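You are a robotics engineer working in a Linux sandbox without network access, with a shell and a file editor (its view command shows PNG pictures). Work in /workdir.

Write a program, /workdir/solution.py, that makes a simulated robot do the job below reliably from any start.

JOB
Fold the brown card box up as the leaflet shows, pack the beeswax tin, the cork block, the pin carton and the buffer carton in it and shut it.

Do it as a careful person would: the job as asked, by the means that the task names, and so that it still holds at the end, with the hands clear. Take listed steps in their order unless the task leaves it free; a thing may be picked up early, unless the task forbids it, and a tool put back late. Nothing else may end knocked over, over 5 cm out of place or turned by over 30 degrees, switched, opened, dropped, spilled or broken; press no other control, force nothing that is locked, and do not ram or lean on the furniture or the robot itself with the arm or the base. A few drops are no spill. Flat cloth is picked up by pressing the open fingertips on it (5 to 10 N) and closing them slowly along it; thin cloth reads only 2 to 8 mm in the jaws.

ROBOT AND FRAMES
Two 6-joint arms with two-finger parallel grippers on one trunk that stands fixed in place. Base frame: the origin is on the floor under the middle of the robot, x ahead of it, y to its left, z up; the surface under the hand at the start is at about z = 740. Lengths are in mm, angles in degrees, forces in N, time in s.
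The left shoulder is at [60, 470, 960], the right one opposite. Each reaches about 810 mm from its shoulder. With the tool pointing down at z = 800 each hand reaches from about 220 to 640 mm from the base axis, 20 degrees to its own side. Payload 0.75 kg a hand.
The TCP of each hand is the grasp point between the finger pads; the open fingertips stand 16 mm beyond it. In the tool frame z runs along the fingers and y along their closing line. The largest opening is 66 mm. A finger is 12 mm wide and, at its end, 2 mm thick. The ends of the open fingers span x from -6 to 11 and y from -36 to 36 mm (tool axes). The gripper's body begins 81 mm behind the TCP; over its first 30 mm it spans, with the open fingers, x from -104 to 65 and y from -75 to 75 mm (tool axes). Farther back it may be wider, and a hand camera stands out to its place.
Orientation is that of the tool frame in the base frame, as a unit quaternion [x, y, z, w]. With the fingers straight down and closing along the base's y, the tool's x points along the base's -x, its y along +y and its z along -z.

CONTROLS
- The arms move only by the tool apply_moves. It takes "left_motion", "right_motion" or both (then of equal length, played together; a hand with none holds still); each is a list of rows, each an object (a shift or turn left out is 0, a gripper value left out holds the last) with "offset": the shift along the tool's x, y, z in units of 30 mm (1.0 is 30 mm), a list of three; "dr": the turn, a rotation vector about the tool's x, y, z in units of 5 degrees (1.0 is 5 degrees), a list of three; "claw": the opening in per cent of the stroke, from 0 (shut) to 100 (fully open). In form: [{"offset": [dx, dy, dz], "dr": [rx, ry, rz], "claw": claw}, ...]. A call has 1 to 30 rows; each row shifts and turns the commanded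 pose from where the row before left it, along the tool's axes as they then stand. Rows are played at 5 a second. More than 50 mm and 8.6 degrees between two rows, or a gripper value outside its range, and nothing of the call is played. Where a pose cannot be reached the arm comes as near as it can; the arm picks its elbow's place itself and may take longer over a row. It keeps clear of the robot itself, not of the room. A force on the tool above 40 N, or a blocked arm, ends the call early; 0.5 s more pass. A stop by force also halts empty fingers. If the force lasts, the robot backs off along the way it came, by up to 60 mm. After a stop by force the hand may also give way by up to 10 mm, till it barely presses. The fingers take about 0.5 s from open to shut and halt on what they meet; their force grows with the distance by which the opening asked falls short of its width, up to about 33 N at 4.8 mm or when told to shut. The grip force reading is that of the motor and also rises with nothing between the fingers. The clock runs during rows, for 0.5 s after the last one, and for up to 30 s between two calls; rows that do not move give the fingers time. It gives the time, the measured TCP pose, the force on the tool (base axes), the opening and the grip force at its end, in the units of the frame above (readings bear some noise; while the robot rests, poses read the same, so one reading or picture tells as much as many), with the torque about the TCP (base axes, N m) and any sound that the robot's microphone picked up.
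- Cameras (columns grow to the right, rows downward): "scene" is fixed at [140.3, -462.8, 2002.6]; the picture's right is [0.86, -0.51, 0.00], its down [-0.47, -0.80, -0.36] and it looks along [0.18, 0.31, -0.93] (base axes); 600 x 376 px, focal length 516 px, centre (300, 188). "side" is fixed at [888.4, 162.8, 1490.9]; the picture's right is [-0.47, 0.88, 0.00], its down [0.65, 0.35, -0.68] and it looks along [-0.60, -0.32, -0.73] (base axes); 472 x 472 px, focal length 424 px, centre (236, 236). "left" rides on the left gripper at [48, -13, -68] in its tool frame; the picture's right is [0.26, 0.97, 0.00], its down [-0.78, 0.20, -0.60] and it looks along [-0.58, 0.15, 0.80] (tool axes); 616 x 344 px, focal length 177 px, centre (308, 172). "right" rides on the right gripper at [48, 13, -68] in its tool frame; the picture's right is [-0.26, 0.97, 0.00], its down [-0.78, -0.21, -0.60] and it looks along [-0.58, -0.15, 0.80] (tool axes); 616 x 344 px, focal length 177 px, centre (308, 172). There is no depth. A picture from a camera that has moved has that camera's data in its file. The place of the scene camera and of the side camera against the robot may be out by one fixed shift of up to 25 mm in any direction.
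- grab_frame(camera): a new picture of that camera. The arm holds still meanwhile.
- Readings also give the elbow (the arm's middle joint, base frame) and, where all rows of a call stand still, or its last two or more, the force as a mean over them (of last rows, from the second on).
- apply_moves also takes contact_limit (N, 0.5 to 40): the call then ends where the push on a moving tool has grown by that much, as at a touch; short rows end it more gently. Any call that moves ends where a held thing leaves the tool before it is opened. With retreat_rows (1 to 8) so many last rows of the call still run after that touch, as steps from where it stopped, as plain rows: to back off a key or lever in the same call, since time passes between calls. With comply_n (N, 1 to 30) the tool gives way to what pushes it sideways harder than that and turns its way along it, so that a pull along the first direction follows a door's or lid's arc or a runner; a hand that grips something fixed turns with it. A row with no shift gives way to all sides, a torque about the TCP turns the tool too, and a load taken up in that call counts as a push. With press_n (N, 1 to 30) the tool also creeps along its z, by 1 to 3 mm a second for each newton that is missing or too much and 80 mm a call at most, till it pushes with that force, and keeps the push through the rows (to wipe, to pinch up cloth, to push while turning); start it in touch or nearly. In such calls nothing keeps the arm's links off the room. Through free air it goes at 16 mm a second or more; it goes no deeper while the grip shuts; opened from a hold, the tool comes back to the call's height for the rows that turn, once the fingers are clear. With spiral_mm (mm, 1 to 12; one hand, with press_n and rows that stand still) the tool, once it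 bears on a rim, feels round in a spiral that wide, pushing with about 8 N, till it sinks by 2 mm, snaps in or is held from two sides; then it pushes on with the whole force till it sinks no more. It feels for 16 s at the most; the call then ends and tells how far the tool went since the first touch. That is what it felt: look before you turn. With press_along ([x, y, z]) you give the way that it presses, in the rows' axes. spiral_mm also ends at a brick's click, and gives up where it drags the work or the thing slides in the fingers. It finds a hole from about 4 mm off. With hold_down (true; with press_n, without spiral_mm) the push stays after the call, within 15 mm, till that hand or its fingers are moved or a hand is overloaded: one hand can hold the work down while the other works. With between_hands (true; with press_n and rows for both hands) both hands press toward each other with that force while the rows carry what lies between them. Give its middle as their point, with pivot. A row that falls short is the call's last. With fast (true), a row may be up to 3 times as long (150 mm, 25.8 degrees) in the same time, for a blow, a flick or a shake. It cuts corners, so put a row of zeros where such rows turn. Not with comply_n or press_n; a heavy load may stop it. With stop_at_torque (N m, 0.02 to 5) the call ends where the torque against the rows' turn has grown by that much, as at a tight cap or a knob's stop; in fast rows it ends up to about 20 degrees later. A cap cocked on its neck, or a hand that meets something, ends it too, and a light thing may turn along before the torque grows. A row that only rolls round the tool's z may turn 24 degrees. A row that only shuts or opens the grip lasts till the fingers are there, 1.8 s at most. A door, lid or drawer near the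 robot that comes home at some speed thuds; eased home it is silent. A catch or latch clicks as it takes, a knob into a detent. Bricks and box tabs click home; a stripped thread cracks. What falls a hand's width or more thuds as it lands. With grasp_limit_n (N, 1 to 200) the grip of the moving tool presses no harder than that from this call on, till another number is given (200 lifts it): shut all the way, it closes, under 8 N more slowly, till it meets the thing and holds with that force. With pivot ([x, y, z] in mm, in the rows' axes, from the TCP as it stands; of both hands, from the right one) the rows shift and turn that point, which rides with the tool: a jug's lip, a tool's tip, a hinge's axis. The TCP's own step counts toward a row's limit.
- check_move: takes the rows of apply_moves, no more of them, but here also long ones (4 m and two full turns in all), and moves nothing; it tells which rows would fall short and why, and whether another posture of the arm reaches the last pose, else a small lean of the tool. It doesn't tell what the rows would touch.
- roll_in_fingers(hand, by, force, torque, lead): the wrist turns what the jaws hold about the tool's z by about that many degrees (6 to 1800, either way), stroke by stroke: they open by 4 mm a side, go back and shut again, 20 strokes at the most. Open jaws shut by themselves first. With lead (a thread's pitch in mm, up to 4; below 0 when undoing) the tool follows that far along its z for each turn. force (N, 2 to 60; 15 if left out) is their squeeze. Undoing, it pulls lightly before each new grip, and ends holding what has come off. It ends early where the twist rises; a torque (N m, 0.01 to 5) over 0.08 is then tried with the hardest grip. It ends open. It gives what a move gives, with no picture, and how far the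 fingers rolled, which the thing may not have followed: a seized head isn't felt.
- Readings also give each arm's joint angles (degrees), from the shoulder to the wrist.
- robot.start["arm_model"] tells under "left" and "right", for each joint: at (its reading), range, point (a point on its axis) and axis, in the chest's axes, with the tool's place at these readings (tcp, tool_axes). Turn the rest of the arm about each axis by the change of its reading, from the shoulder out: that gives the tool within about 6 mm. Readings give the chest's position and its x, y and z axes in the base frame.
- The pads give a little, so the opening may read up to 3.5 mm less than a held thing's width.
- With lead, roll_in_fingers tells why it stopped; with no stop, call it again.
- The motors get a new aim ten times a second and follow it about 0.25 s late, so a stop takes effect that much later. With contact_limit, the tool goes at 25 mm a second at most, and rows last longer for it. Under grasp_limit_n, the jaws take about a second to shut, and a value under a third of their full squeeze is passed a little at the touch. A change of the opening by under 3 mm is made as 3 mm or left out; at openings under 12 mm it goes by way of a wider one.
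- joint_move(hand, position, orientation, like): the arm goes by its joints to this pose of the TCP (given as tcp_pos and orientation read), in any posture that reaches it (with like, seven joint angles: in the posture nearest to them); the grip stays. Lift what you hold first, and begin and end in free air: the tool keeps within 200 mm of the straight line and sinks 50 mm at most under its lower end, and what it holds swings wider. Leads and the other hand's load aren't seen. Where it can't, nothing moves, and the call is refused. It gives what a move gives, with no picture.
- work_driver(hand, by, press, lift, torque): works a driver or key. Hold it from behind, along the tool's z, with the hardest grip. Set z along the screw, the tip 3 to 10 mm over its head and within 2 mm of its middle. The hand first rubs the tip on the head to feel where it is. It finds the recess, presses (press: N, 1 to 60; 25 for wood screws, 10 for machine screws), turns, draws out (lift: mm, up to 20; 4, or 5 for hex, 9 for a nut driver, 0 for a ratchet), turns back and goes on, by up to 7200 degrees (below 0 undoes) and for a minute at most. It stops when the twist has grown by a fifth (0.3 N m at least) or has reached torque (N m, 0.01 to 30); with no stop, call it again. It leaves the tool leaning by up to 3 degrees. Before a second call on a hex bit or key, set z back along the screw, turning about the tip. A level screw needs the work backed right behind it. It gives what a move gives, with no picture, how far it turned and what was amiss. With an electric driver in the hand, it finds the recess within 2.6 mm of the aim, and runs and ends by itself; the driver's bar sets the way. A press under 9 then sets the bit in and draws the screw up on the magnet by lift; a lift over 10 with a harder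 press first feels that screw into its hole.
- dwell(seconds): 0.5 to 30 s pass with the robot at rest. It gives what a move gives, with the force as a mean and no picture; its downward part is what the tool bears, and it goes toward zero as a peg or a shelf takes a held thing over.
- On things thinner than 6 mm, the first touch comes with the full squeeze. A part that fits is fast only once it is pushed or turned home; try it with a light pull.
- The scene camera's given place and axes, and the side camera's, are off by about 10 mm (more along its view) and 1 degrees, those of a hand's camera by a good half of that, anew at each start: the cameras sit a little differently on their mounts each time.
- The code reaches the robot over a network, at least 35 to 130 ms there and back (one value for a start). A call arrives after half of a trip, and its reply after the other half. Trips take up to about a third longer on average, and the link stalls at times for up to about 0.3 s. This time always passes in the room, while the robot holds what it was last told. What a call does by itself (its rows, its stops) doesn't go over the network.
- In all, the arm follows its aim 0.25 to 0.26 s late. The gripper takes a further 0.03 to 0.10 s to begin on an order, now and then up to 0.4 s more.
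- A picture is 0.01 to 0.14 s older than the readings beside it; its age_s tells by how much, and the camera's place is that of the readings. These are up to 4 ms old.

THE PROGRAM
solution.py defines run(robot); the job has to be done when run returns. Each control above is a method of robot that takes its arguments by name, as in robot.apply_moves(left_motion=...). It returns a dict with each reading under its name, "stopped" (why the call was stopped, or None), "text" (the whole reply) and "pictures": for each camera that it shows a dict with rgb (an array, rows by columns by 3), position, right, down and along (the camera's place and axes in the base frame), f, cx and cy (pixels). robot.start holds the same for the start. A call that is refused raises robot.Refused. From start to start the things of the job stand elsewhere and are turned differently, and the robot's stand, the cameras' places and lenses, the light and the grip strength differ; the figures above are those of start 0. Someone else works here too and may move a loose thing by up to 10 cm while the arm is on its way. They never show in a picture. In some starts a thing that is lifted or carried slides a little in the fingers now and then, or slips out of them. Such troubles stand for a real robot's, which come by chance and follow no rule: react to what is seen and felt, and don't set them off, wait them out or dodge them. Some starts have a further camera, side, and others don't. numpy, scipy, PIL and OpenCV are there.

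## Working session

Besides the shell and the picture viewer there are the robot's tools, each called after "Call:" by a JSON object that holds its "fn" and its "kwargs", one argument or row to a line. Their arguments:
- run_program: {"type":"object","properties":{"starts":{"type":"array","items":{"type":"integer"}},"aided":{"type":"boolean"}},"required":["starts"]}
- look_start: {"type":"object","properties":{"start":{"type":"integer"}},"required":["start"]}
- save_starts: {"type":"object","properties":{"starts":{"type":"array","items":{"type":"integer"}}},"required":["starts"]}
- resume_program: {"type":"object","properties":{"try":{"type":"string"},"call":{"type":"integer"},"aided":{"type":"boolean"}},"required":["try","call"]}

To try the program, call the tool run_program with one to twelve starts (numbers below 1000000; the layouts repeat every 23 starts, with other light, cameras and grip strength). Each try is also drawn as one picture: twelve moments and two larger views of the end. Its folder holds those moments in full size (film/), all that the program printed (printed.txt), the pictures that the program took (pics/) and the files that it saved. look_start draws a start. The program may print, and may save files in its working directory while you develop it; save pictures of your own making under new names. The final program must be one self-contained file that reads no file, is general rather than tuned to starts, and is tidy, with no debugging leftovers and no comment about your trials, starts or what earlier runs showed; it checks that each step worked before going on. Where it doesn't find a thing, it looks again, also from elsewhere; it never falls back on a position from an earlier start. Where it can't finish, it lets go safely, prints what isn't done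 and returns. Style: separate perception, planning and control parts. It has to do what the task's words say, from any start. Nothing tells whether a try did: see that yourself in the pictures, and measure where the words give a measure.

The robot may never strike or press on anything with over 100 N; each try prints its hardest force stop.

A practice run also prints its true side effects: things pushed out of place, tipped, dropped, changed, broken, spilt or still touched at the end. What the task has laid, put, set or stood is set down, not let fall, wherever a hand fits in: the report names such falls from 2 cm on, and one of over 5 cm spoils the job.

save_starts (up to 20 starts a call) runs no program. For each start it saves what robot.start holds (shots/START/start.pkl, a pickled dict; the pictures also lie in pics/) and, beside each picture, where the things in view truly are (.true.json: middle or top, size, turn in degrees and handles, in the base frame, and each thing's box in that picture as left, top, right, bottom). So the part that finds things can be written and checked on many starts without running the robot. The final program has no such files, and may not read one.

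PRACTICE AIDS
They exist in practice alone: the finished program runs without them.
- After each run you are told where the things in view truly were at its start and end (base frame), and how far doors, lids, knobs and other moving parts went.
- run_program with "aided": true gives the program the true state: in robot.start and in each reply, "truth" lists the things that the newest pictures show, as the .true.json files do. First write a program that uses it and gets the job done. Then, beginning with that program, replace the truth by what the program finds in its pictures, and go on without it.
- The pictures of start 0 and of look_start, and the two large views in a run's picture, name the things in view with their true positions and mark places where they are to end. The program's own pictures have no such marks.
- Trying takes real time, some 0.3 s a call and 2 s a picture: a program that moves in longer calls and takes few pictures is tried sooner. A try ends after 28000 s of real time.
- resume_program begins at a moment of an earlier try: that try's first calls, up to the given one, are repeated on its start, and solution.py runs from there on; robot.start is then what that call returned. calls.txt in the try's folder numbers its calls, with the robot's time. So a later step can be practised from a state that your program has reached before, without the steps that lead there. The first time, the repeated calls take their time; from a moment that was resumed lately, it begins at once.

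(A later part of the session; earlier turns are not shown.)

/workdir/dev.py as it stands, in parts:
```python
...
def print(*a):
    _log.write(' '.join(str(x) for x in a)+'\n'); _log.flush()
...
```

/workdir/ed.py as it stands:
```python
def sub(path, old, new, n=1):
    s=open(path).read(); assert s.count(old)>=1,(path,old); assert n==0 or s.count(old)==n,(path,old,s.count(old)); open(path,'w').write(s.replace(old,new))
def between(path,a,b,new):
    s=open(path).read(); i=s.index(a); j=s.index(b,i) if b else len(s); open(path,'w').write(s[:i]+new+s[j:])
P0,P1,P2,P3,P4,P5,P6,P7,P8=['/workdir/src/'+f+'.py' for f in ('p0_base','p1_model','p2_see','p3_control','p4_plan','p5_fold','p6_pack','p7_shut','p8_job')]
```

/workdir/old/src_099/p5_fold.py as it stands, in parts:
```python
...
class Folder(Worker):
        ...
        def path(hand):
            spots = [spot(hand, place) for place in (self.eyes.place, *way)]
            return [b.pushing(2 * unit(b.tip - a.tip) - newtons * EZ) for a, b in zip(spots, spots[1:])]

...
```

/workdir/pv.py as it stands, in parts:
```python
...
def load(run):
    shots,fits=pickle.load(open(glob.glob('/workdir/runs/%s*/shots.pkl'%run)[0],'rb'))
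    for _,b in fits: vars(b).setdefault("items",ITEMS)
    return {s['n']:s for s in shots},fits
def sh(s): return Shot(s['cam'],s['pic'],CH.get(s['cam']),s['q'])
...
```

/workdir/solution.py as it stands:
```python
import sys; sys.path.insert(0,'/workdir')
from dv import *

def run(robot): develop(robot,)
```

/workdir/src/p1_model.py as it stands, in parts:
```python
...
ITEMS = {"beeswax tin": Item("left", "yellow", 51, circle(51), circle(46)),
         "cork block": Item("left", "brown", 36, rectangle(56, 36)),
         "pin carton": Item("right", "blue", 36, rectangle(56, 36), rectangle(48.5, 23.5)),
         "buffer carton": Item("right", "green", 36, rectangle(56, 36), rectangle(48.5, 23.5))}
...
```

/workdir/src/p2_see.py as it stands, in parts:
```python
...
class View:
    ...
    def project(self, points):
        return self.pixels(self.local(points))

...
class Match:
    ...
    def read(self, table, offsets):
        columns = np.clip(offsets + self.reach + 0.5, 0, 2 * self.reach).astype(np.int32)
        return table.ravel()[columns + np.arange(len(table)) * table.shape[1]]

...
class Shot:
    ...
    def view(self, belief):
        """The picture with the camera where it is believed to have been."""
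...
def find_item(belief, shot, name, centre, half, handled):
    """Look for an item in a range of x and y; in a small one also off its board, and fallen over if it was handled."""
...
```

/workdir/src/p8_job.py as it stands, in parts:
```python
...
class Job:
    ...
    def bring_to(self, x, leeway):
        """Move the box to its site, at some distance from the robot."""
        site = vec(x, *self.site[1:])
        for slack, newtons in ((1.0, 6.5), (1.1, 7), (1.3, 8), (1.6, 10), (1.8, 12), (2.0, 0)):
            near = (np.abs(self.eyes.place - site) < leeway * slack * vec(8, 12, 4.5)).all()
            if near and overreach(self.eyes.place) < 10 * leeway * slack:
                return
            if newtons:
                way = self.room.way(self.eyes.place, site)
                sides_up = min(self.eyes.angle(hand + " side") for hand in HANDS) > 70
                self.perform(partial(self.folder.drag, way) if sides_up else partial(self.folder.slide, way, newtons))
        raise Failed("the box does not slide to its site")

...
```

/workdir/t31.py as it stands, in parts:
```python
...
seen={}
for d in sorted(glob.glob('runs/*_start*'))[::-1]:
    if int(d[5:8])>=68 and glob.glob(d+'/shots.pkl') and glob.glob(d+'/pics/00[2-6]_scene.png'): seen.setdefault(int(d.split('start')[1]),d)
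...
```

```bash
cd /workdir; cat > t38.py <<'E'
import sys,glob,pickle,re,collections
sys.path.insert(0,'src')
from pv import *
import old_p2_see as O
import p2_see as N
from multiprocessing import Pool
def job(d):
    try: shots,fits=pickle.load(open(d+'/shots.pkl','rb'))
    except Exception: return []
    L=open(d+'/log.txt').read().split('\n'); byn={s['n']:s for s in shots}; name=None; out=[]; last=0
    for i,l in enumerate(L[:-1]):
        m=re.match(r'== \d+ pack the (.*) @',l)
        if m: name=m[1]
        if name and ' spot:' in l and 'locate' in L[i-1]:
            n=int(l.split()[0][1:]); s=byn[n]; P=[b for k,b in fits if k<n]; t=s['T'].get(name)
            if not P or not t: continue
            prior=P[-1]; vars(prior).setdefault('items',ITEMS); c=np.array(t['centre'][:2],float)
            if t['centre'][2]>756 and not t['tilt'] and n%4: continue
            shot=sh(s); px=shot.view(prior).project(np.array(t['centre'],float))
            if not(60<px[0]<556 and 20<px[1]<200): continue
            res=''
            for M in (O,N):
                N.item_guesses,keep=M.item_guesses,N.item_guesses
                fit=N.find_item(prior,shot,name,c+(20,-15),(75,75),t['centre'][2]<756); N.item_guesses=keep
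                res+='-' if fit is None else 'k' if np.linalg.norm(fit.belief[name][:2]-c)<18 else 'X'
            out.append((d[5:],n,name,t['centre'][2],t['tilt'],res))
    return out
if __name__=='__main__':
    R=sum(Pool(2).map(job,sorted(glob.glob('runs/09[2-8]_*')+glob.glob('runs/110_*')),1),[])
    print(collections.Counter((r[2],r[3]<756,r[-1]) for r in R))
    for r in R:
        if r[-1][0]!=r[-1][1]: print(*r)
E
time OMP_NUM_THREADS=1 timeout 575 python3 t38.py
```

```text
Counter({('beeswax tin', True, 'kk'): 51, ('cork block', False, 'XX'): 7, ('beeswax tin', False, 'kk'): 6, ('pin carton', False, 'kk'): 5, ('buffer carton', True, 'kk'): 5, ('cork block', False, 'kk'): 4, ('pin carton', True, 'kk'): 3, ('buffer carton', False, 'kk'): 3, ('cork block', True, 'kk'): 2})
real	0m26.109s
user	0m45.606s
sys	0m1.312s
```

```bash
cd /workdir; sed -i "s/if r\[-1\]\[0\]!=r\[-1\]\[1\]: print/if 'X' in r[-1]: print/" t38.py; OMP_NUM_THREADS=1 timeout 575 python3 t38.py | tail -7
```

```text
093_start44 592 cork block 765.0 87 XX
093_start44 596 cork block 765.0 87 XX
093_start44 620 cork block 764.0 87 XX
098_start44 402 cork block 761.0 90 XX
098_start44 415 cork block 761.0 90 XX
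098_start44 419 cork block 761.0 90 XX
098_start44 423 cork block 761.0 90 XX
```

```bash
cd /workdir; python3 - <<'E'
from ed import *
sub(P8,'(1.8, 12), (2.0, 0))','(1.8, 12), (2.0, 8), (2.0, 12), (2.0, 0))')
import random,glob
used={int(d.split('start')[1]) for d in glob.glob('runs/*_start*')}|{700001+101*k for k in range(20)}
prev={s%23 for s in [595196, 551272, 488175, 830688, 136800, 323691, 227448, 89170, 141940, 981229, 362843]}
random.seed(1227); out=[]
for m in sorted(set(range(23))-prev):
    while True:
        s=random.randrange(1000,999000)
        if s%23==m and s not in used: out.append(s); break
print(out)
E
./B; awk 'length>120' solution.py; python3 -m pyflakes solution.py 2>&1 | head; cp solution.py sol_111.py
```

```text
[272738, 160407, 741503, 666595, 871112, 550700, 879924, 617472, 664899, 79619, 459350, 855414]
2204 /workdir/solution.py
python3.13: No module named pyflakes
```

Call:
{"fn": "run_program", "kwargs": {
  "starts": [272738,160407,741503,666595,871112,550700,879924,617472,664899,79619,459350,855414]
}}

```text
start 272738: the program ran to its end; ended at 1185 s after 453 calls; force stops 1, the hardest at 40 N; side effects: none; picture: runs/111_start272738/film.png
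truly, at the start (base frame, mm): brown card box middle [364.0, -168.0, 741.0], turned -88.0 degrees; beeswax tin middle [420.0, 192.0, 758.0], turned -60.0 degrees; brown card box inside top [365.0, -168.0, 743.0], turned -88.0 degrees; cork block middle [348.0, 151.0, 758.0], turned -52.0 degrees; pin carton middle [507.0, -416.0, 758.0], turned 18.0 degrees; buffer carton middle [540.0, -492.0, 758.0], turned 29.0 degrees; brown card box right back ear middle [451.0, -293.0, 741.0], turned to 0.0 degrees (shut 90.0, open 0.0); spare goods board middle [526.0, -460.0, 744.0], turned 23.0 degrees; brown card box right lid wing middle [532.0, -279.0, 741.0], turned to 0.0 degrees (shut 90.0, open 0.0); brown card box right side middle [369.0, -296.0, 741.0], turned to 0.0 degrees (shut 90.0, open 0.0); brown card box left front ear middle [273.0, -44.0, 741.0], turned to -0.0 degrees (shut 90.0, open 0.0); brown card box left side middle [359.0, -40.0, 741.0], turned to 0.0 degrees (shut 90.0, open 0.0); brown card box right front ear middle [283.0, -299.0, 741.0], turned to -0.0 degrees (shut 90.0, open 0.0); brown card box back wall middle [447.0, -165.0, 741.0], turned to -0.0 degrees (shut 90.0, open 0.0); brown card box left back ear middle [441.0, -37.0, 741.0], turned to 0.0 degrees (shut 90.0, open 0.0); brown card box front wall middle [280.0, -171.0, 741.0], turned to -0.0 degrees (shut 90.0, open 0.0)
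truly, at the end (base frame, mm): brown card box middle [347.0, -103.0, 741.0], turned -88.0 degrees; beeswax tin middle [349.0, -38.0, 752.0], turned -111.0 degrees; brown card box inside top [349.0, -103.0, 743.0], turned -88.0 degrees; cork block middle [331.0, -97.0, 752.0], turned -88.0 degrees; pin carton middle [382.0, -109.0, 752.0], turned 92.0 degrees; buffer carton middle [337.0, -164.0, 752.0], turned 91.0 degrees; brown card box right lid wing middle [355.0, -202.0, 766.0], turned to 97.8 degrees (shut 90.0, open 0.0); brown card box left lid wing middle [349.0, -3.0, 766.0], turned to 97.8 degrees (shut 90.0, open 0.0); brown card box right side middle [350.0, -209.0, 763.0], turned to 89.6 degrees (shut 90.0, open 0.0); brown card box left side middle [344.0, 4.0, 763.0], turned to 89.6 degrees (shut 90.0, open 0.0); brown card box left back ear middle [403.0, -19.0, 763.0], turned to 89.3 degrees (shut 90.0, open 0.0); brown card box right back ear middle [408.0, -183.0, 763.0], turned to 89.3 degrees (shut 90.0, open 0.0); brown card box left front ear middle [286.0, -25.0, 763.0], turned to 89.5 degrees (shut 90.0, open 0.0); brown card box lid middle [354.0, -103.0, 782.0], turned to 95.2 degrees (shut 90.0, open 0.0); brown card box wall top middle [289.0, -105.0, 785.0], turned to 86.3 degrees (shut 90.0, open 0.0); brown card box back wall middle [410.0, -101.0, 763.0], turned to 87.3 degrees (shut 90.0, open 0.0)
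truly, parts that move: brown card box right back ear turns from 90 (shut) to 0 (open) degrees: 0 at the start, -30.1 to 146.5 on the way, 89.3 at the end; brown card box right lid wing turns from 90 (shut) to 0 (open) degrees: 0 at the start, 0 to 164.2 on the way, 97.8 at the end; brown card box right side turns from 90 (shut) to 0 (open) degrees: 0 at the start, 0 to 147 on the way, 89.6 at the end; brown card box left front ear turns from 90 (shut) to 0 (open) degrees: -0 at the start, -38.9 to 146 on the way, 89.5 at the end; brown card box left side turns from 90 (shut) to 0 (open) degrees: 0 at the start, 0 to 149 on the way, 89.6 at the end; brown card box right front ear turns from 90 (shut) to 0 (open) degrees: -0 at the start, -30.2 to 146 on the way, 89.5 at the end; brown card box back wall turns from 90 (shut) to 0 (open) degrees: -0 at the start, -0.1 to 91.8 on the way, 87.3 at the end; brown card box left back ear turns from 90 (shut) to 0 (open) degrees: 0 at the start, -38.9 to 142.6 on the way, 89.3 at the end
Done: find the blank
Done: calibrate
Done: fold the left side up
Interrupted: stopped in row 8 (right hand): the force on the tool passed its limit at 40 N (the readings are from after the stop); the commanded pose is now the measured one
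Done: fold the right side up
Done: fold the left front ear in
Done: fold the right front ear in
Done: fold the front wall up
Done: bend the wall top
Done: roll the inner wall in
Done: fold the left back ear in
Done: fold the right back ear in
Done: fold the back wall up
Done: fold the left wing in
Done: fold the right wing in
Done: fold the flap
Done: pack the beeswax tin
Done: pack the cork block
Done: pack the pin carton
Done: pack the buffer carton
Done: shut the lid
The box is folded, packed and shut.

start 160407: the program ran to its end; ended at 1192 s after 434 calls; force stops 0; side effects: none; picture: runs/111_start160407/film.png
truly, at the start (base frame, mm): brown card box middle [261.0, -46.0, 741.0], turned -99.0 degrees; beeswax tin middle [409.0, 264.0, 758.0], turned -3.0 degrees; brown card box inside top [263.0, -46.0, 743.0], turned -99.0 degrees; cork block middle [404.0, 182.0, 758.0], turned 5.0 degrees; pin carton middle [439.0, -375.0, 758.0], turned -120.0 degrees; buffer carton middle [364.0, -340.0, 758.0], turned -109.0 degrees; brown card box left back ear middle [363.0, 67.0, 741.0], turned to 0.0 degrees (shut 90.0, open 0.0); brown card box left side middle [281.0, 81.0, 741.0], turned to 0.0 degrees (shut 90.0, open 0.0); brown card box left lid wing middle [441.0, 44.0, 741.0], turned to 0.0 degrees (shut 90.0, open 0.0); brown card box back wall middle [343.0, -59.0, 741.0], turned to -0.0 degrees (shut 90.0, open 0.0); spare goods board middle [396.0, -355.0, 744.0], turned -115.0 degrees; brown card box left front ear middle [197.0, 94.0, 741.0], turned to -0.0 degrees (shut 90.0, open 0.0); brown card box lid middle [420.0, -71.0, 741.0], turned to -0.0 degrees (shut 90.0, open 0.0); finish goods board middle [406.0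, 217.0, 744.0], turned -3.0 degrees; brown card box right lid wing middle [404.0, -188.0, 741.0], turned to 0.0 degrees (shut 90.0, open 0.0); brown card box front wall middle [179.0, -33.0, 741.0], turned to -0.0 degrees (shut 90.0, open 0.0)
truly, at the end (base frame, mm): brown card box middle [337.0, -43.0, 741.0], turned -90.0 degrees; beeswax tin middle [340.0, 22.0, 752.0], turned -94.0 degrees; brown card box inside top [339.0, -43.0, 743.0], turned -90.0 degrees; cork block middle [323.0, -38.0, 752.0], turned -92.0 degrees; pin carton middle [372.0, -50.0, 752.0], turned -90.0 degrees; buffer carton middle [325.0, -105.0, 752.0], turned -90.0 degrees; brown card box right lid wing middle [343.0, -143.0, 766.0], turned to 98.7 degrees (shut 90.0, open 0.0); brown card box right side middle [338.0, -150.0, 763.0], turned to 89.6 degrees (shut 90.0, open 0.0); brown card box left lid wing middle [342.0, 57.0, 766.0], turned to 97.0 degrees (shut 90.0, open 0.0); brown card box left side middle [337.0, 64.0, 763.0], turned to 89.6 degrees (shut 90.0, open 0.0); brown card box right back ear middle [396.0, -125.0, 763.0], turned to 89.3 degrees (shut 90.0, open 0.0); brown card box left back ear middle [396.0, 39.0, 763.0], turned to 89.3 degrees (shut 90.0, open 0.0); brown card box right front ear middle [279.0, -123.0, 763.0], turned to 89.5 degrees (shut 90.0, open 0.0); brown card box left front ear middle [279.0, 36.0, 763.0], turned to 89.5 degrees (shut 90.0, open 0.0); brown card box lid middle [345.0, -43.0, 782.0], turned to 95.3 degrees (shut 90.0, open 0.0); brown card box wall top middle [279.0, -43.0, 785.0], turned to 84.6 degrees (shut 90.0, open 0.0)
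truly, parts that move: brown card box left back ear turns from 90 (shut) to 0 (open) degrees: 0 at the start, -37.9 to 146.4 on the way, 89.3 at the end; brown card box left side turns from 90 (shut) to 0 (open) degrees: 0 at the start, 0 to 148.7 on the way, 89.6 at the end; brown card box left lid wing turns from 90 (shut) to 0 (open) degrees: 0 at the start, 0 to 162.7 on the way, 97 at the end; brown card box back wall turns from 90 (shut) to 0 (open) degrees: -0 at the start, -0.2 to 91.8 on the way, 87.3 at the end; brown card box left front ear turns from 90 (shut) to 0 (open) degrees: -0 at the start, -37.9 to 145.7 on the way, 89.5 at the end; brown card box lid turns from 90 (shut) to 0 (open) degrees: -0 at the start, -0.8 to 95.3 on the way, 95.3 at the end; brown card box right lid wing turns from 90 (shut) to 0 (open) degrees: 0 at the start, 0 to 165.6 on the way, 98.7 at the end; brown card box front wall turns from 90 (shut) to 0 (open) degrees: -0 at the start, -0 to 90.7 on the way, 89.3 at the end
Done: find the blank
Done: calibrate
Done: fold the left side up
Done: fold the right side up
Done: fold the left front ear in
Done: fold the right front ear in
Done: fold the front wall up
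Done: bend the wall top
Done: roll the inner wall in
Done: fold the left back ear in
Done: fold the right back ear in
Done: fold the back wall up
Done: fold the left wing in
Done: fold the right wing in
Done: fold the flap
Done: pack the beeswax tin
Done: pack the cork block
Done: pack the pin carton
Done: pack the buffer carton
Done: shut the lid
The box is folded, packed and shut.

start 741503: the program ran to its end; ended at 1225 s after 455 calls; force stops 0; side effects: none; picture: runs/111_start741503/film.png
truly, at the start (base frame, mm): brown card box middle [269.0, -83.0, 741.0], turned -101.0 degrees; beeswax tin middle [417.0, 142.0, 758.0], turned -144.0 degrees; brown card box inside top [271.0, -84.0, 743.0], turned -101.0 degrees; cork block middle [368.0, 209.0, 758.0], turned -136.0 degrees; pin carton middle [347.0, -349.0, 758.0], turned -49.0 degrees; buffer carton middle [290.0, -409.0, 758.0], turned -38.0 degrees; spare goods board middle [314.0, -384.0, 744.0], turned -44.0 degrees; brown card box right back ear middle [327.0, -224.0, 741.0], turned to 0.0 degrees (shut 90.0, open 0.0); brown card box right lid wing middle [408.0, -229.0, 741.0], turned to 0.0 degrees (shut 90.0, open 0.0); brown card box right side middle [245.0, -209.0, 741.0], turned to 0.0 degrees (shut 90.0, open 0.0); brown card box lid middle [428.0, -113.0, 741.0], turned to -0.0 degrees (shut 90.0, open 0.0); brown card box left side middle [293.0, 43.0, 741.0], turned to 0.0 degrees (shut 90.0, open 0.0); brown card box back wall middle [351.0, -99.0, 741.0], turned to -0.0 degrees (shut 90.0, open 0.0); brown card box left back ear middle [374.0, 27.0, 741.0], turned to 0.0 degrees (shut 90.0, open 0.0); brown card box left front ear middle [209.0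, 58.0, 741.0], turned to -0.0 degrees (shut 90.0, open 0.0); brown card box lid flap middle [500.0, -127.0, 741.0], turned to 0.0 degrees (shut 90.0, open 0.0)
truly, at the end (base frame, mm): brown card box middle [352.0, -80.0, 741.0], turned -92.0 degrees; beeswax tin middle [355.0, -14.0, 752.0], turned 166.0 degrees; brown card box inside top [354.0, -80.0, 743.0], turned -92.0 degrees; cork block middle [338.0, -72.0, 752.0], turned 86.0 degrees; pin carton middle [388.0, -90.0, 752.0], turned 87.0 degrees; buffer carton middle [338.0, -141.0, 752.0], turned 87.0 degrees; brown card box right lid wing middle [353.0, -180.0, 766.0], turned to 96.3 degrees (shut 90.0, open 0.0); brown card box right side middle [347.0, -186.0, 763.0], turned to 89.7 degrees (shut 90.0, open 0.0); brown card box left lid wing middle [361.0, 20.0, 766.0], turned to 98.8 degrees (shut 90.0, open 0.0); brown card box left side middle [356.0, 27.0, 763.0], turned to 89.7 degrees (shut 90.0, open 0.0); brown card box right back ear middle [407.0, -164.0, 763.0], turned to 89.3 degrees (shut 90.0, open 0.0); brown card box left back ear middle [414.0, 0.0, 763.0], turned to 89.3 degrees (shut 90.0, open 0.0); brown card box left front ear middle [297.0, 2.0, 763.0], turned to 89.5 degrees (shut 90.0, open 0.0); brown card box lid middle [359.0, -80.0, 782.0], turned to 95.4 degrees (shut 90.0, open 0.0); brown card box wall top middle [293.0, -77.0, 785.0], turned to 83.7 degrees (shut 90.0, open 0.0); brown card box back wall middle [414.0, -82.0, 763.0], turned to 87.3 degrees (shut 90.0, open 0.0)
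truly, parts that move: brown card box right back ear turns from 90 (shut) to 0 (open) degrees: 0 at the start, -50.1 to 147.3 on the way, 89.3 at the end; brown card box right lid wing turns from 90 (shut) to 0 (open) degrees: 0 at the start, 0 to 161.3 on the way, 96.3 at the end; brown card box right side turns from 90 (shut) to 0 (open) degrees: 0 at the start, 0 to 151.9 on the way, 89.7 at the end; brown card box lid turns from 90 (shut) to 0 (open) degrees: -0 at the start, -0.8 to 95.4 on the way, 95.4 at the end; brown card box left side turns from 90 (shut) to 0 (open) degrees: 0 at the start, 0 to 148.8 on the way, 89.7 at the end; brown card box back wall turns from 90 (shut) to 0 (open) degrees: -0 at the start, -2 to 91.7 on the way, 87.3 at the end; brown card box left back ear turns from 90 (shut) to 0 (open) degrees: 0 at the start, -38 to 143.4 on the way, 89.3 at the end; brown card box left front ear turns from 90 (shut) to 0 (open) degrees: -0 at the start, -38.1 to 145.9 on the way, 89.5 at the end
Done: find the blank
Done: calibrate
Done: fold the left side up
Done: fold the right side up
Done: fold the left front ear in
Done: fold the right front ear in
Done: fold the front wall up
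Done: bend the wall top
Done: roll the inner wall in
Done: fold the left back ear in
Done: fold the right back ear in
Done: fold the back wall up
Done: fold the left wing in
Done: fold the right wing in
Done: fold the flap
Done: pack the beeswax tin
Done: pack the cork block
Done: pack the pin carton
Done: pack the buffer carton
Done: shut the lid
The box is folded, packed and shut.

start 666595: the program ran to its end; ended at 1205 s after 462 calls; force stops 0; side effects: none; picture: runs/111_start666595/film.png
truly, at the start (base frame, mm): brown card box middle [337.0, -117.0, 741.0], turned -81.0 degrees; beeswax tin middle [430.0, 264.0, 758.0], turned 15.0 degrees; brown card box inside top [338.0, -117.0, 743.0], turned -81.0 degrees; cork block middle [452.0, 184.0, 758.0], turned 23.0 degrees; pin carton middle [533.0, -396.0, 758.0], turned -109.0 degrees; buffer carton middle [452.0, -377.0, 758.0], turned -98.0 degrees; brown card box right side middle [357.0, -244.0, 741.0], turned to 0.0 degrees (shut 90.0, open 0.0); brown card box right back ear middle [439.0, -230.0, 741.0], turned to 0.0 degrees (shut 90.0, open 0.0); brown card box right front ear middle [273.0, -258.0, 741.0], turned to -0.0 degrees (shut 90.0, open 0.0); brown card box left side middle [316.0, 9.0, 741.0], turned to 0.0 degrees (shut 90.0, open 0.0); brown card box left front ear middle [232.0, -5.0, 741.0], turned to -0.0 degrees (shut 90.0, open 0.0); brown card box right lid wing middle [517.0, -207.0, 741.0], turned to 0.0 degrees (shut 90.0, open 0.0); spare goods board middle [486.0, -385.0, 744.0], turned -104.0 degrees; brown card box back wall middle [419.0, -104.0, 741.0], turned to -0.0 degrees (shut 90.0, open 0.0); brown card box left back ear middle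 [398.0, 22.0, 741.0], turned to 0.0 degrees (shut 90.0, open 0.0); brown card box front wall middle [255.0, -131.0, 741.0], turned to -0.0 degrees (shut 90.0, open 0.0)
truly, at the end (base frame, mm): brown card box middle [344.0, -59.0, 741.0], turned -89.0 degrees; beeswax tin middle [342.0, 8.0, 752.0], turned -71.0 degrees; brown card box inside top [346.0, -59.0, 743.0], turned -89.0 degrees; cork block middle [329.0, -52.0, 752.0], turned -90.0 degrees; pin carton middle [380.0, -64.0, 752.0], turned -89.0 degrees; buffer carton middle [333.0, -119.0, 752.0], turned -89.0 degrees; brown card box right lid wing middle [351.0, -159.0, 766.0], turned to 94.8 degrees (shut 90.0, open 0.0); brown card box right side middle [346.0, -165.0, 763.0], turned to 89.7 degrees (shut 90.0, open 0.0); brown card box left lid wing middle [347.0, 41.0, 766.0], turned to 97.5 degrees (shut 90.0, open 0.0); brown card box left side middle [342.0, 48.0, 763.0], turned to 89.7 degrees (shut 90.0, open 0.0); brown card box right back ear middle [404.0, -140.0, 763.0], turned to 89.4 degrees (shut 90.0, open 0.0); brown card box left back ear middle [401.0, 24.0, 763.0], turned to 89.3 degrees (shut 90.0, open 0.0); brown card box right front ear middle [287.0, -139.0, 763.0], turned to 89.5 degrees (shut 90.0, open 0.0); brown card box left front ear middle [284.0, 20.0, 763.0], turned to 89.5 degrees (shut 90.0, open 0.0); brown card box lid middle [351.0, -59.0, 782.0], turned to 95.4 degrees (shut 90.0, open 0.0); brown card box wall top middle [285.0, -60.0, 785.0], turned to 83.6 degrees (shut 90.0, open 0.0)
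truly, parts that move: brown card box right side turns from 90 (shut) to 0 (open) degrees: 0 at the start, 0 to 149.7 on the way, 89.7 at the end; brown card box right back ear turns from 90 (shut) to 0 (open) degrees: 0 at the start, -42 to 147.6 on the way, 89.4 at the end; brown card box right front ear turns from 90 (shut) to 0 (open) degrees: -0 at the start, -42.1 to 145.6 on the way, 89.5 at the end; brown card box left side turns from 90 (shut) to 0 (open) degrees: 0 at the start, 0 to 147.1 on the way, 89.7 at the end; brown card box left front ear turns from 90 (shut) to 0 (open) degrees: -0 at the start, -30.6 to 146.2 on the way, 89.5 at the end; brown card box right lid wing turns from 90 (shut) to 0 (open) degrees: 0 at the start, 0 to 159.3 on the way, 94.8 at the end; brown card box back wall turns from 90 (shut) to 0 (open) degrees: -0 at the start, -0.2 to 92 on the way, 87.3 at the end; brown card box left back ear turns from 90 (shut) to 0 (open) degrees: 0 at the start, -30.5 to 146.3 on the way, 89.3 at the end
Done: find the blank
Done: calibrate
Done: fold the left side up
Done: fold the right side up
Done: fold the left front ear in
Done: fold the right front ear in
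Done: fold the front wall up
Done: bend the wall top
Done: roll the inner wall in
Done: fold the left back ear in
Done: fold the right back ear in
Done: fold the back wall up
Done: fold the left wing in
Done: fold the right wing in
Done: fold the flap
Done: pack the beeswax tin
Done: pack the cork block
Done: pack the pin carton
Done: pack the buffer carton
Done: shut the lid
The box is folded, packed and shut.

start 871112: the program ran to its end; ended at 1247 s after 470 calls; force stops 0; side effects: none; picture: runs/111_start871112/film.png
truly, at the start (base frame, mm): brown card box middle [280.0, -71.0, 741.0], turned -64.0 degrees; beeswax tin middle [388.0, 239.0, 758.0], turned 116.0 degrees; brown card box inside top [281.0, -70.0, 743.0], turned -64.0 degrees; cork block middle [462.0, 276.0, 758.0], turned 124.0 degrees; pin carton middle [439.0, -334.0, 758.0], turned -77.0 degrees; buffer carton middle [360.0, -359.0, 758.0], turned -66.0 degrees; brown card box right side middle [336.0, -186.0, 741.0], turned to 0.0 degrees (shut 90.0, open 0.0); brown card box right back ear middle [410.0, -149.0, 741.0], turned to 0.0 degrees (shut 90.0, open 0.0); brown card box left lid wing middle [376.0, 107.0, 741.0], turned to 0.0 degrees (shut 90.0, open 0.0); brown card box left back ear middle [298.0, 81.0, 741.0], turned to 0.0 degrees (shut 90.0, open 0.0); brown card box right front ear middle [259.0, -223.0, 741.0], turned to -0.0 degrees (shut 90.0, open 0.0); brown card box right lid wing middle [479.0, -105.0, 741.0], turned to 0.0 degrees (shut 90.0, open 0.0); brown card box back wall middle [355.0, -34.0, 741.0], turned to -0.0 degrees (shut 90.0, open 0.0); spare goods board middle [393.0, -348.0, 744.0], turned -72.0 degrees; brown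 card box left side middle [224.0, 45.0, 741.0], turned to 0.0 degrees (shut 90.0, open 0.0); brown card box lid middle [425.0, 0.0, 741.0], turned to -0.0 degrees (shut 90.0, open 0.0)
truly, at the end (base frame, mm): brown card box middle [356.0, -34.0, 741.0], turned -91.0 degrees; beeswax tin middle [358.0, 31.0, 752.0], turned 30.0 degrees; brown card box inside top [357.0, -34.0, 743.0], turned -91.0 degrees; cork block middle [340.0, -28.0, 752.0], turned 86.0 degrees; pin carton middle [390.0, -43.0, 752.0], turned -91.0 degrees; buffer carton middle [342.0, -97.0, 752.0], turned 89.0 degrees; brown card box right lid wing middle [359.0, -135.0, 766.0], turned to 95.9 degrees (shut 90.0, open 0.0); brown card box right side middle [354.0, -141.0, 763.0], turned to 89.7 degrees (shut 90.0, open 0.0); brown card box left lid wing middle [362.0, 66.0, 766.0], turned to 98.0 degrees (shut 90.0, open 0.0); brown card box left side middle [357.0, 72.0, 763.0], turned to 89.6 degrees (shut 90.0, open 0.0); brown card box right back ear middle [413.0, -117.0, 763.0], turned to 89.4 degrees (shut 90.0, open 0.0); brown card box left back ear middle [415.0, 47.0, 763.0], turned to 89.3 degrees (shut 90.0, open 0.0); brown card box right front ear middle [296.0, -113.0, 763.0], turned to 89.5 degrees (shut 90.0, open 0.0); brown card box lid middle [363.0, -34.0, 782.0], turned to 95.5 degrees (shut 90.0, open 0.0); brown card box wall top middle [297.0, -33.0, 785.0], turned to 84.7 degrees (shut 90.0, open 0.0); brown card box back wall middle [418.0, -35.0, 763.0], turned to 87.3 degrees (shut 90.0, open 0.0)
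truly, parts that move: brown card box right side turns from 90 (shut) to 0 (open) degrees: 0 at the start, 0 to 150.7 on the way, 89.7 at the end; brown card box right back ear turns from 90 (shut) to 0 (open) degrees: 0 at the start, -45.8 to 147.7 on the way, 89.4 at the end; brown card box left lid wing turns from 90 (shut) to 0 (open) degrees: 0 at the start, 0 to 164.6 on the way, 98 at the end; brown card box left back ear turns from 90 (shut) to 0 (open) degrees: 0 at the start, -30.2 to 144.6 on the way, 89.3 at the end; brown card box right front ear turns from 90 (shut) to 0 (open) degrees: -0 at the start, -45.8 to 146 on the way, 89.5 at the end; brown card box right lid wing turns from 90 (shut) to 0 (open) degrees: 0 at the start, 0 to 161.2 on the way, 95.9 at the end; brown card box back wall turns from 90 (shut) to 0 (open) degrees: -0 at the start, -0.2 to 91.8 on the way, 87.3 at the end; brown card box left side turns from 90 (shut) to 0 (open) degrees: 0 at the start, 0 to 147 on the way, 89.6 at the end
Done: find the blank
Done: calibrate
Done: fold the left side up
Done: fold the right side up
Done: fold the left front ear in
Done: fold the right front ear in
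Done: fold the front wall up
Done: bend the wall top
Done: roll the inner wall in
Done: fold the left back ear in
Done: fold the right back ear in
Done: fold the back wall up
Done: fold the left wing in
Done: fold the right wing in
Done: fold the flap
Done: pack the beeswax tin
Done: pack the cork block
Done: pack the pin carton
Done: pack the buffer carton
Done: shut the lid
The box is folded, packed and shut.

start 550700: the program ran to its end; ended at 1208 s after 448 calls; force stops 0; side effects: none; picture: runs/111_start550700/film.png
truly, at the start (base frame, mm): brown card box middle [370.0, 13.0, 741.0], turned -67.0 degrees; beeswax tin middle [566.0, 365.0, 758.0], turned -45.0 degrees; brown card box inside top [372.0, 13.0, 743.0], turned -67.0 degrees; cork block middle [507.0, 307.0, 758.0], turned -37.0 degrees; pin carton middle [487.0, -202.0, 758.0], turned 35.0 degrees; buffer carton middle [540.0, -266.0, 758.0], turned 46.0 degrees; brown card box right front ear middle [342.0, -139.0, 741.0], turned to -0.0 degrees (shut 90.0, open 0.0); brown card box right side middle [420.0, -105.0, 741.0], turned to 0.0 degrees (shut 90.0, open 0.0); brown card box front wall middle [294.0, -20.0, 741.0], turned to -0.0 degrees (shut 90.0, open 0.0); brown card box wall top middle [271.0, -30.0, 741.0], turned to -0.0 degrees (shut 90.0, open 0.0); brown card box inner wall middle [248.0, -39.0, 741.0], turned to -0.0 degrees (shut 90.0, open 0.0); brown card box left back ear middle [396.0, 163.0, 741.0], turned to 0.0 degrees (shut 90.0, open 0.0); brown card box left lid wing middle [475.0, 185.0, 741.0], turned to 0.0 degrees (shut 90.0, open 0.0); finish goods board middle [532.0, 331.0, 744.0], turned -45.0 degrees; brown card box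 right back ear middle [496.0, -73.0, 741.0], turned to 0.0 degrees (shut 90.0, open 0.0); brown card box left side middle [320.0, 131.0, 741.0], turned to 0.0 degrees (shut 90.0, open 0.0)
truly, at the end (base frame, mm): brown card box middle [348.0, 10.0, 741.0], turned -88.0 degrees; beeswax tin middle [348.0, 76.0, 752.0], turned -121.0 degrees; brown card box inside top [350.0, 10.0, 743.0], turned -88.0 degrees; cork block middle [334.0, 17.0, 752.0], turned -89.0 degrees; pin carton middle [383.0, 4.0, 752.0], turned 91.0 degrees; buffer carton middle [338.0, -52.0, 752.0], turned 92.0 degrees; brown card box right lid wing middle [357.0, -89.0, 767.0], turned to 97.3 degrees (shut 90.0, open 0.0); brown card box right side middle [352.0, -96.0, 763.0], turned to 89.4 degrees (shut 90.0, open 0.0); brown card box left lid wing middle [349.0, 111.0, 767.0], turned to 96.1 degrees (shut 90.0, open 0.0); brown card box left side middle [344.0, 117.0, 763.0], turned to 89.4 degrees (shut 90.0, open 0.0); brown card box right back ear middle [409.0, -70.0, 763.0], turned to 89.3 degrees (shut 90.0, open 0.0); brown card box left back ear middle [404.0, 95.0, 763.0], turned to 89.3 degrees (shut 90.0, open 0.0); brown card box right front ear middle [293.0, -71.0, 763.0], turned to 89.5 degrees (shut 90.0, open 0.0); brown card box left front ear middle [287.0, 88.0, 763.0], turned to 89.5 degrees (shut 90.0, open 0.0); brown card box lid middle [355.0, 11.0, 783.0], turned to 94.5 degrees (shut 90.0, open 0.0); brown card box wall top middle [290.0, 8.0, 785.0], turned to 85.6 degrees (shut 90.0, open 0.0)
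truly, parts that move: brown card box right front ear turns from 90 (shut) to 0 (open) degrees: -0 at the start, -27.9 to 145.6 on the way, 89.5 at the end; brown card box right side turns from 90 (shut) to 0 (open) degrees: 0 at the start, 0 to 146.5 on the way, 89.4 at the end; brown card box front wall turns from 90 (shut) to 0 (open) degrees: -0 at the start, -0 to 90.8 on the way, 89.3 at the end; brown card box wall top turns from 90 (shut) to 0 (open) degrees: -0 at the start, -0 to 98.3 on the way, 85.6 at the end; brown card box inner wall turns from 90 (shut) to 0 (open) degrees: -0 at the start, -0 to 110.5 on the way, 93.4 at the end; brown card box left back ear turns from 90 (shut) to 0 (open) degrees: 0 at the start, -27.9 to 147.3 on the way, 89.3 at the end; brown card box left lid wing turns from 90 (shut) to 0 (open) degrees: 0 at the start, 0 to 161.5 on the way, 96.1 at the end; brown card box right back ear turns from 90 (shut) to 0 (open) degrees: 0 at the start, -27.9 to 145.3 on the way, 89.3 at the end
Done: find the blank
Done: calibrate
Done: fold the left side up
Done: fold the right side up
Done: fold the left front ear in
Done: fold the right front ear in
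Done: fold the front wall up
Done: bend the wall top
Done: roll the inner wall in
Done: fold the left back ear in
Done: fold the right back ear in
Done: fold the back wall up
Done: fold the left wing in
Done: fold the right wing in
Done: fold the flap
Done: pack the beeswax tin
Done: pack the cork block
Done: pack the pin carton
Done: pack the buffer carton
Done: shut the lid
The box is folded, packed and shut.

start 879924: the program ran to its end; ended at 1217 s after 451 calls; force stops 0; side effects: none; picture: runs/111_start879924/film.png
truly, at the start (base frame, mm): brown card box middle [313.0, -140.0, 742.0], turned -60.0 degrees; beeswax tin middle [459.0, 142.0, 758.0], turned -103.0 degrees; brown card box inside top [314.0, -139.0, 743.0], turned -60.0 degrees; cork block middle [378.0, 161.0, 758.0], turned -95.0 degrees; pin carton middle [290.0, -377.0, 758.0], turned 73.0 degrees; buffer carton middle [371.0, -395.0, 758.0], turned 84.0 degrees; brown card box left back ear middle [321.0, 12.0, 742.0], turned to 0.0 degrees (shut 90.0, open 0.0); brown card box left side middle [249.0, -29.0, 742.0], turned to -0.0 degrees (shut 90.0, open 0.0); brown card box left lid wing middle [397.0, 43.0, 741.0], turned to 0.0 degrees (shut 90.0, open 0.0); spare goods board middle [337.0, -388.0, 745.0], turned 78.0 degrees; brown card box right front ear middle [302.0, -294.0, 741.0], turned to -0.0 degrees (shut 90.0, open 0.0); brown card box left front ear middle [175.0, -71.0, 742.0], turned to -0.0 degrees (shut 90.0, open 0.0); brown card box back wall middle [385.0, -99.0, 742.0], turned to -0.0 degrees (shut 90.0, open 0.0); brown card box right side middle [376.0, -252.0, 742.0], turned to -0.0 degrees (shut 90.0, open 0.0); brown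 card box lid middle [453.0, -60.0, 742.0], turned to -0.0 degrees (shut 90.0, open 0.0); brown card box front wall middle [240.0, -182.0, 742.0], turned to -0.0 degrees (shut 90.0, open 0.0)
truly, at the end (base frame, mm): brown card box middle [344.0, -82.0, 741.0], turned -89.0 degrees; beeswax tin middle [345.0, -15.0, 752.0], turned -153.0 degrees; brown card box inside top [346.0, -81.0, 743.0], turned -89.0 degrees; cork block middle [331.0, -74.0, 752.0], turned -92.0 degrees; pin carton middle [380.0, -89.0, 752.0], turned 91.0 degrees; buffer carton middle [333.0, -144.0, 752.0], turned 90.0 degrees; brown card box right lid wing middle [350.0, -181.0, 767.0], turned to 98.7 degrees (shut 90.0, open 0.0); brown card box right side middle [345.0, -188.0, 763.0], turned to 89.4 degrees (shut 90.0, open 0.0); brown card box left lid wing middle [348.0, 19.0, 767.0], turned to 96.8 degrees (shut 90.0, open 0.0); brown card box left side middle [343.0, 25.0, 763.0], turned to 89.4 degrees (shut 90.0, open 0.0); brown card box right back ear middle [403.0, -163.0, 763.0], turned to 89.3 degrees (shut 90.0, open 0.0); brown card box left back ear middle [402.0, 1.0, 763.0], turned to 89.3 degrees (shut 90.0, open 0.0); brown card box right front ear middle [287.0, -162.0, 763.0], turned to 89.5 degrees (shut 90.0, open 0.0); brown card box left front ear middle [285.0, -2.0, 763.0], turned to 89.5 degrees (shut 90.0, open 0.0); brown card box lid middle [351.0, -81.0, 783.0], turned to 94.3 degrees (shut 90.0, open 0.0); finish goods board middle [414.0, 156.0, 744.0], turned -101.0 degrees
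truly, parts that move: brown card box left back ear turns from 90 (shut) to 0 (open) degrees: 0 at the start, -48.5 to 148 on the way, 89.3 at the end; brown card box left side turns from 90 (shut) to 0 (open) degrees: -0 at the start, -0 to 151.5 on the way, 89.4 at the end; brown card box left lid wing turns from 90 (shut) to 0 (open) degrees: 0 at the start, 0 to 162.4 on the way, 96.8 at the end; brown card box right front ear turns from 90 (shut) to 0 (open) degrees: -0 at the start, -35.6 to 145.9 on the way, 89.5 at the end; brown card box left front ear turns from 90 (shut) to 0 (open) degrees: -0 at the start, -48.6 to 145.7 on the way, 89.5 at the end; brown card box back wall turns from 90 (shut) to 0 (open) degrees: -0 at the start, -0.2 to 91.7 on the way, 87.2 at the end; brown card box right side turns from 90 (shut) to 0 (open) degrees: -0 at the start, -0 to 148.2 on the way, 89.4 at the end; brown card box lid turns from 90 (shut) to 0 (open) degrees: -0 at the start, -0.8 to 94.3 on the way, 94.3 at the end
Done: find the blank
Done: calibrate
Done: fold the left side up
Done: fold the right side up
Done: fold the left front ear in
Done: fold the right front ear in
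Done: fold the front wall up
Done: bend the wall top
Done: roll the inner wall in
Done: fold the left back ear in
Done: fold the right back ear in
Done: fold the back wall up
Done: fold the left wing in
Done: fold the right wing in
Done: fold the flap
Done: pack the beeswax tin
Done: pack the cork block
Done: pack the pin carton
Done: pack the buffer carton
Done: shut the lid
The box is folded, packed and shut.

start 617472: the program ran to its end; ended at 1278 s after 494 calls; force stops 0; side effects: none; picture: runs/111_start617472/film.png
truly, at the start (base frame, mm): brown card box middle [322.0, -124.0, 741.0], turned -82.0 degrees; beeswax tin middle [354.0, 260.0, 758.0], turned 2.0 degrees; brown card box inside top [324.0, -123.0, 743.0], turned -82.0 degrees; cork block middle [356.0, 177.0, 758.0], turned 10.0 degrees; pin carton middle [450.0, -346.0, 758.0], turned -77.0 degrees; buffer carton middle [371.0, -372.0, 758.0], turned -66.0 degrees; brown card box left back ear middle [387.0, 15.0, 741.0], turned to 0.0 degrees (shut 90.0, open 0.0); brown card box left side middle [305.0, 3.0, 741.0], turned to 0.0 degrees (shut 90.0, open 0.0); brown card box left lid wing middle [469.0, 16.0, 741.0], turned to 0.0 degrees (shut 90.0, open 0.0); brown card box right side middle [340.0, -250.0, 741.0], turned to 0.0 degrees (shut 90.0, open 0.0); brown card box left front ear middle [220.0, -8.0, 741.0], turned to -0.0 degrees (shut 90.0, open 0.0); brown card box right back ear middle [422.0, -239.0, 741.0], turned to 0.0 degrees (shut 90.0, open 0.0); spare goods board middle [404.0, -361.0, 744.0], turned -72.0 degrees; finish goods board middle [355.0, 212.0, 744.0], turned 2.0 degrees; brown card box back wall middle [405.0, -112.0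, 741.0], turned to -0.0 degrees (shut 90.0, open 0.0); brown card box right front ear middle [255.0, -262.0, 741.0], turned to -0.0 degrees (shut 90.0, open 0.0)
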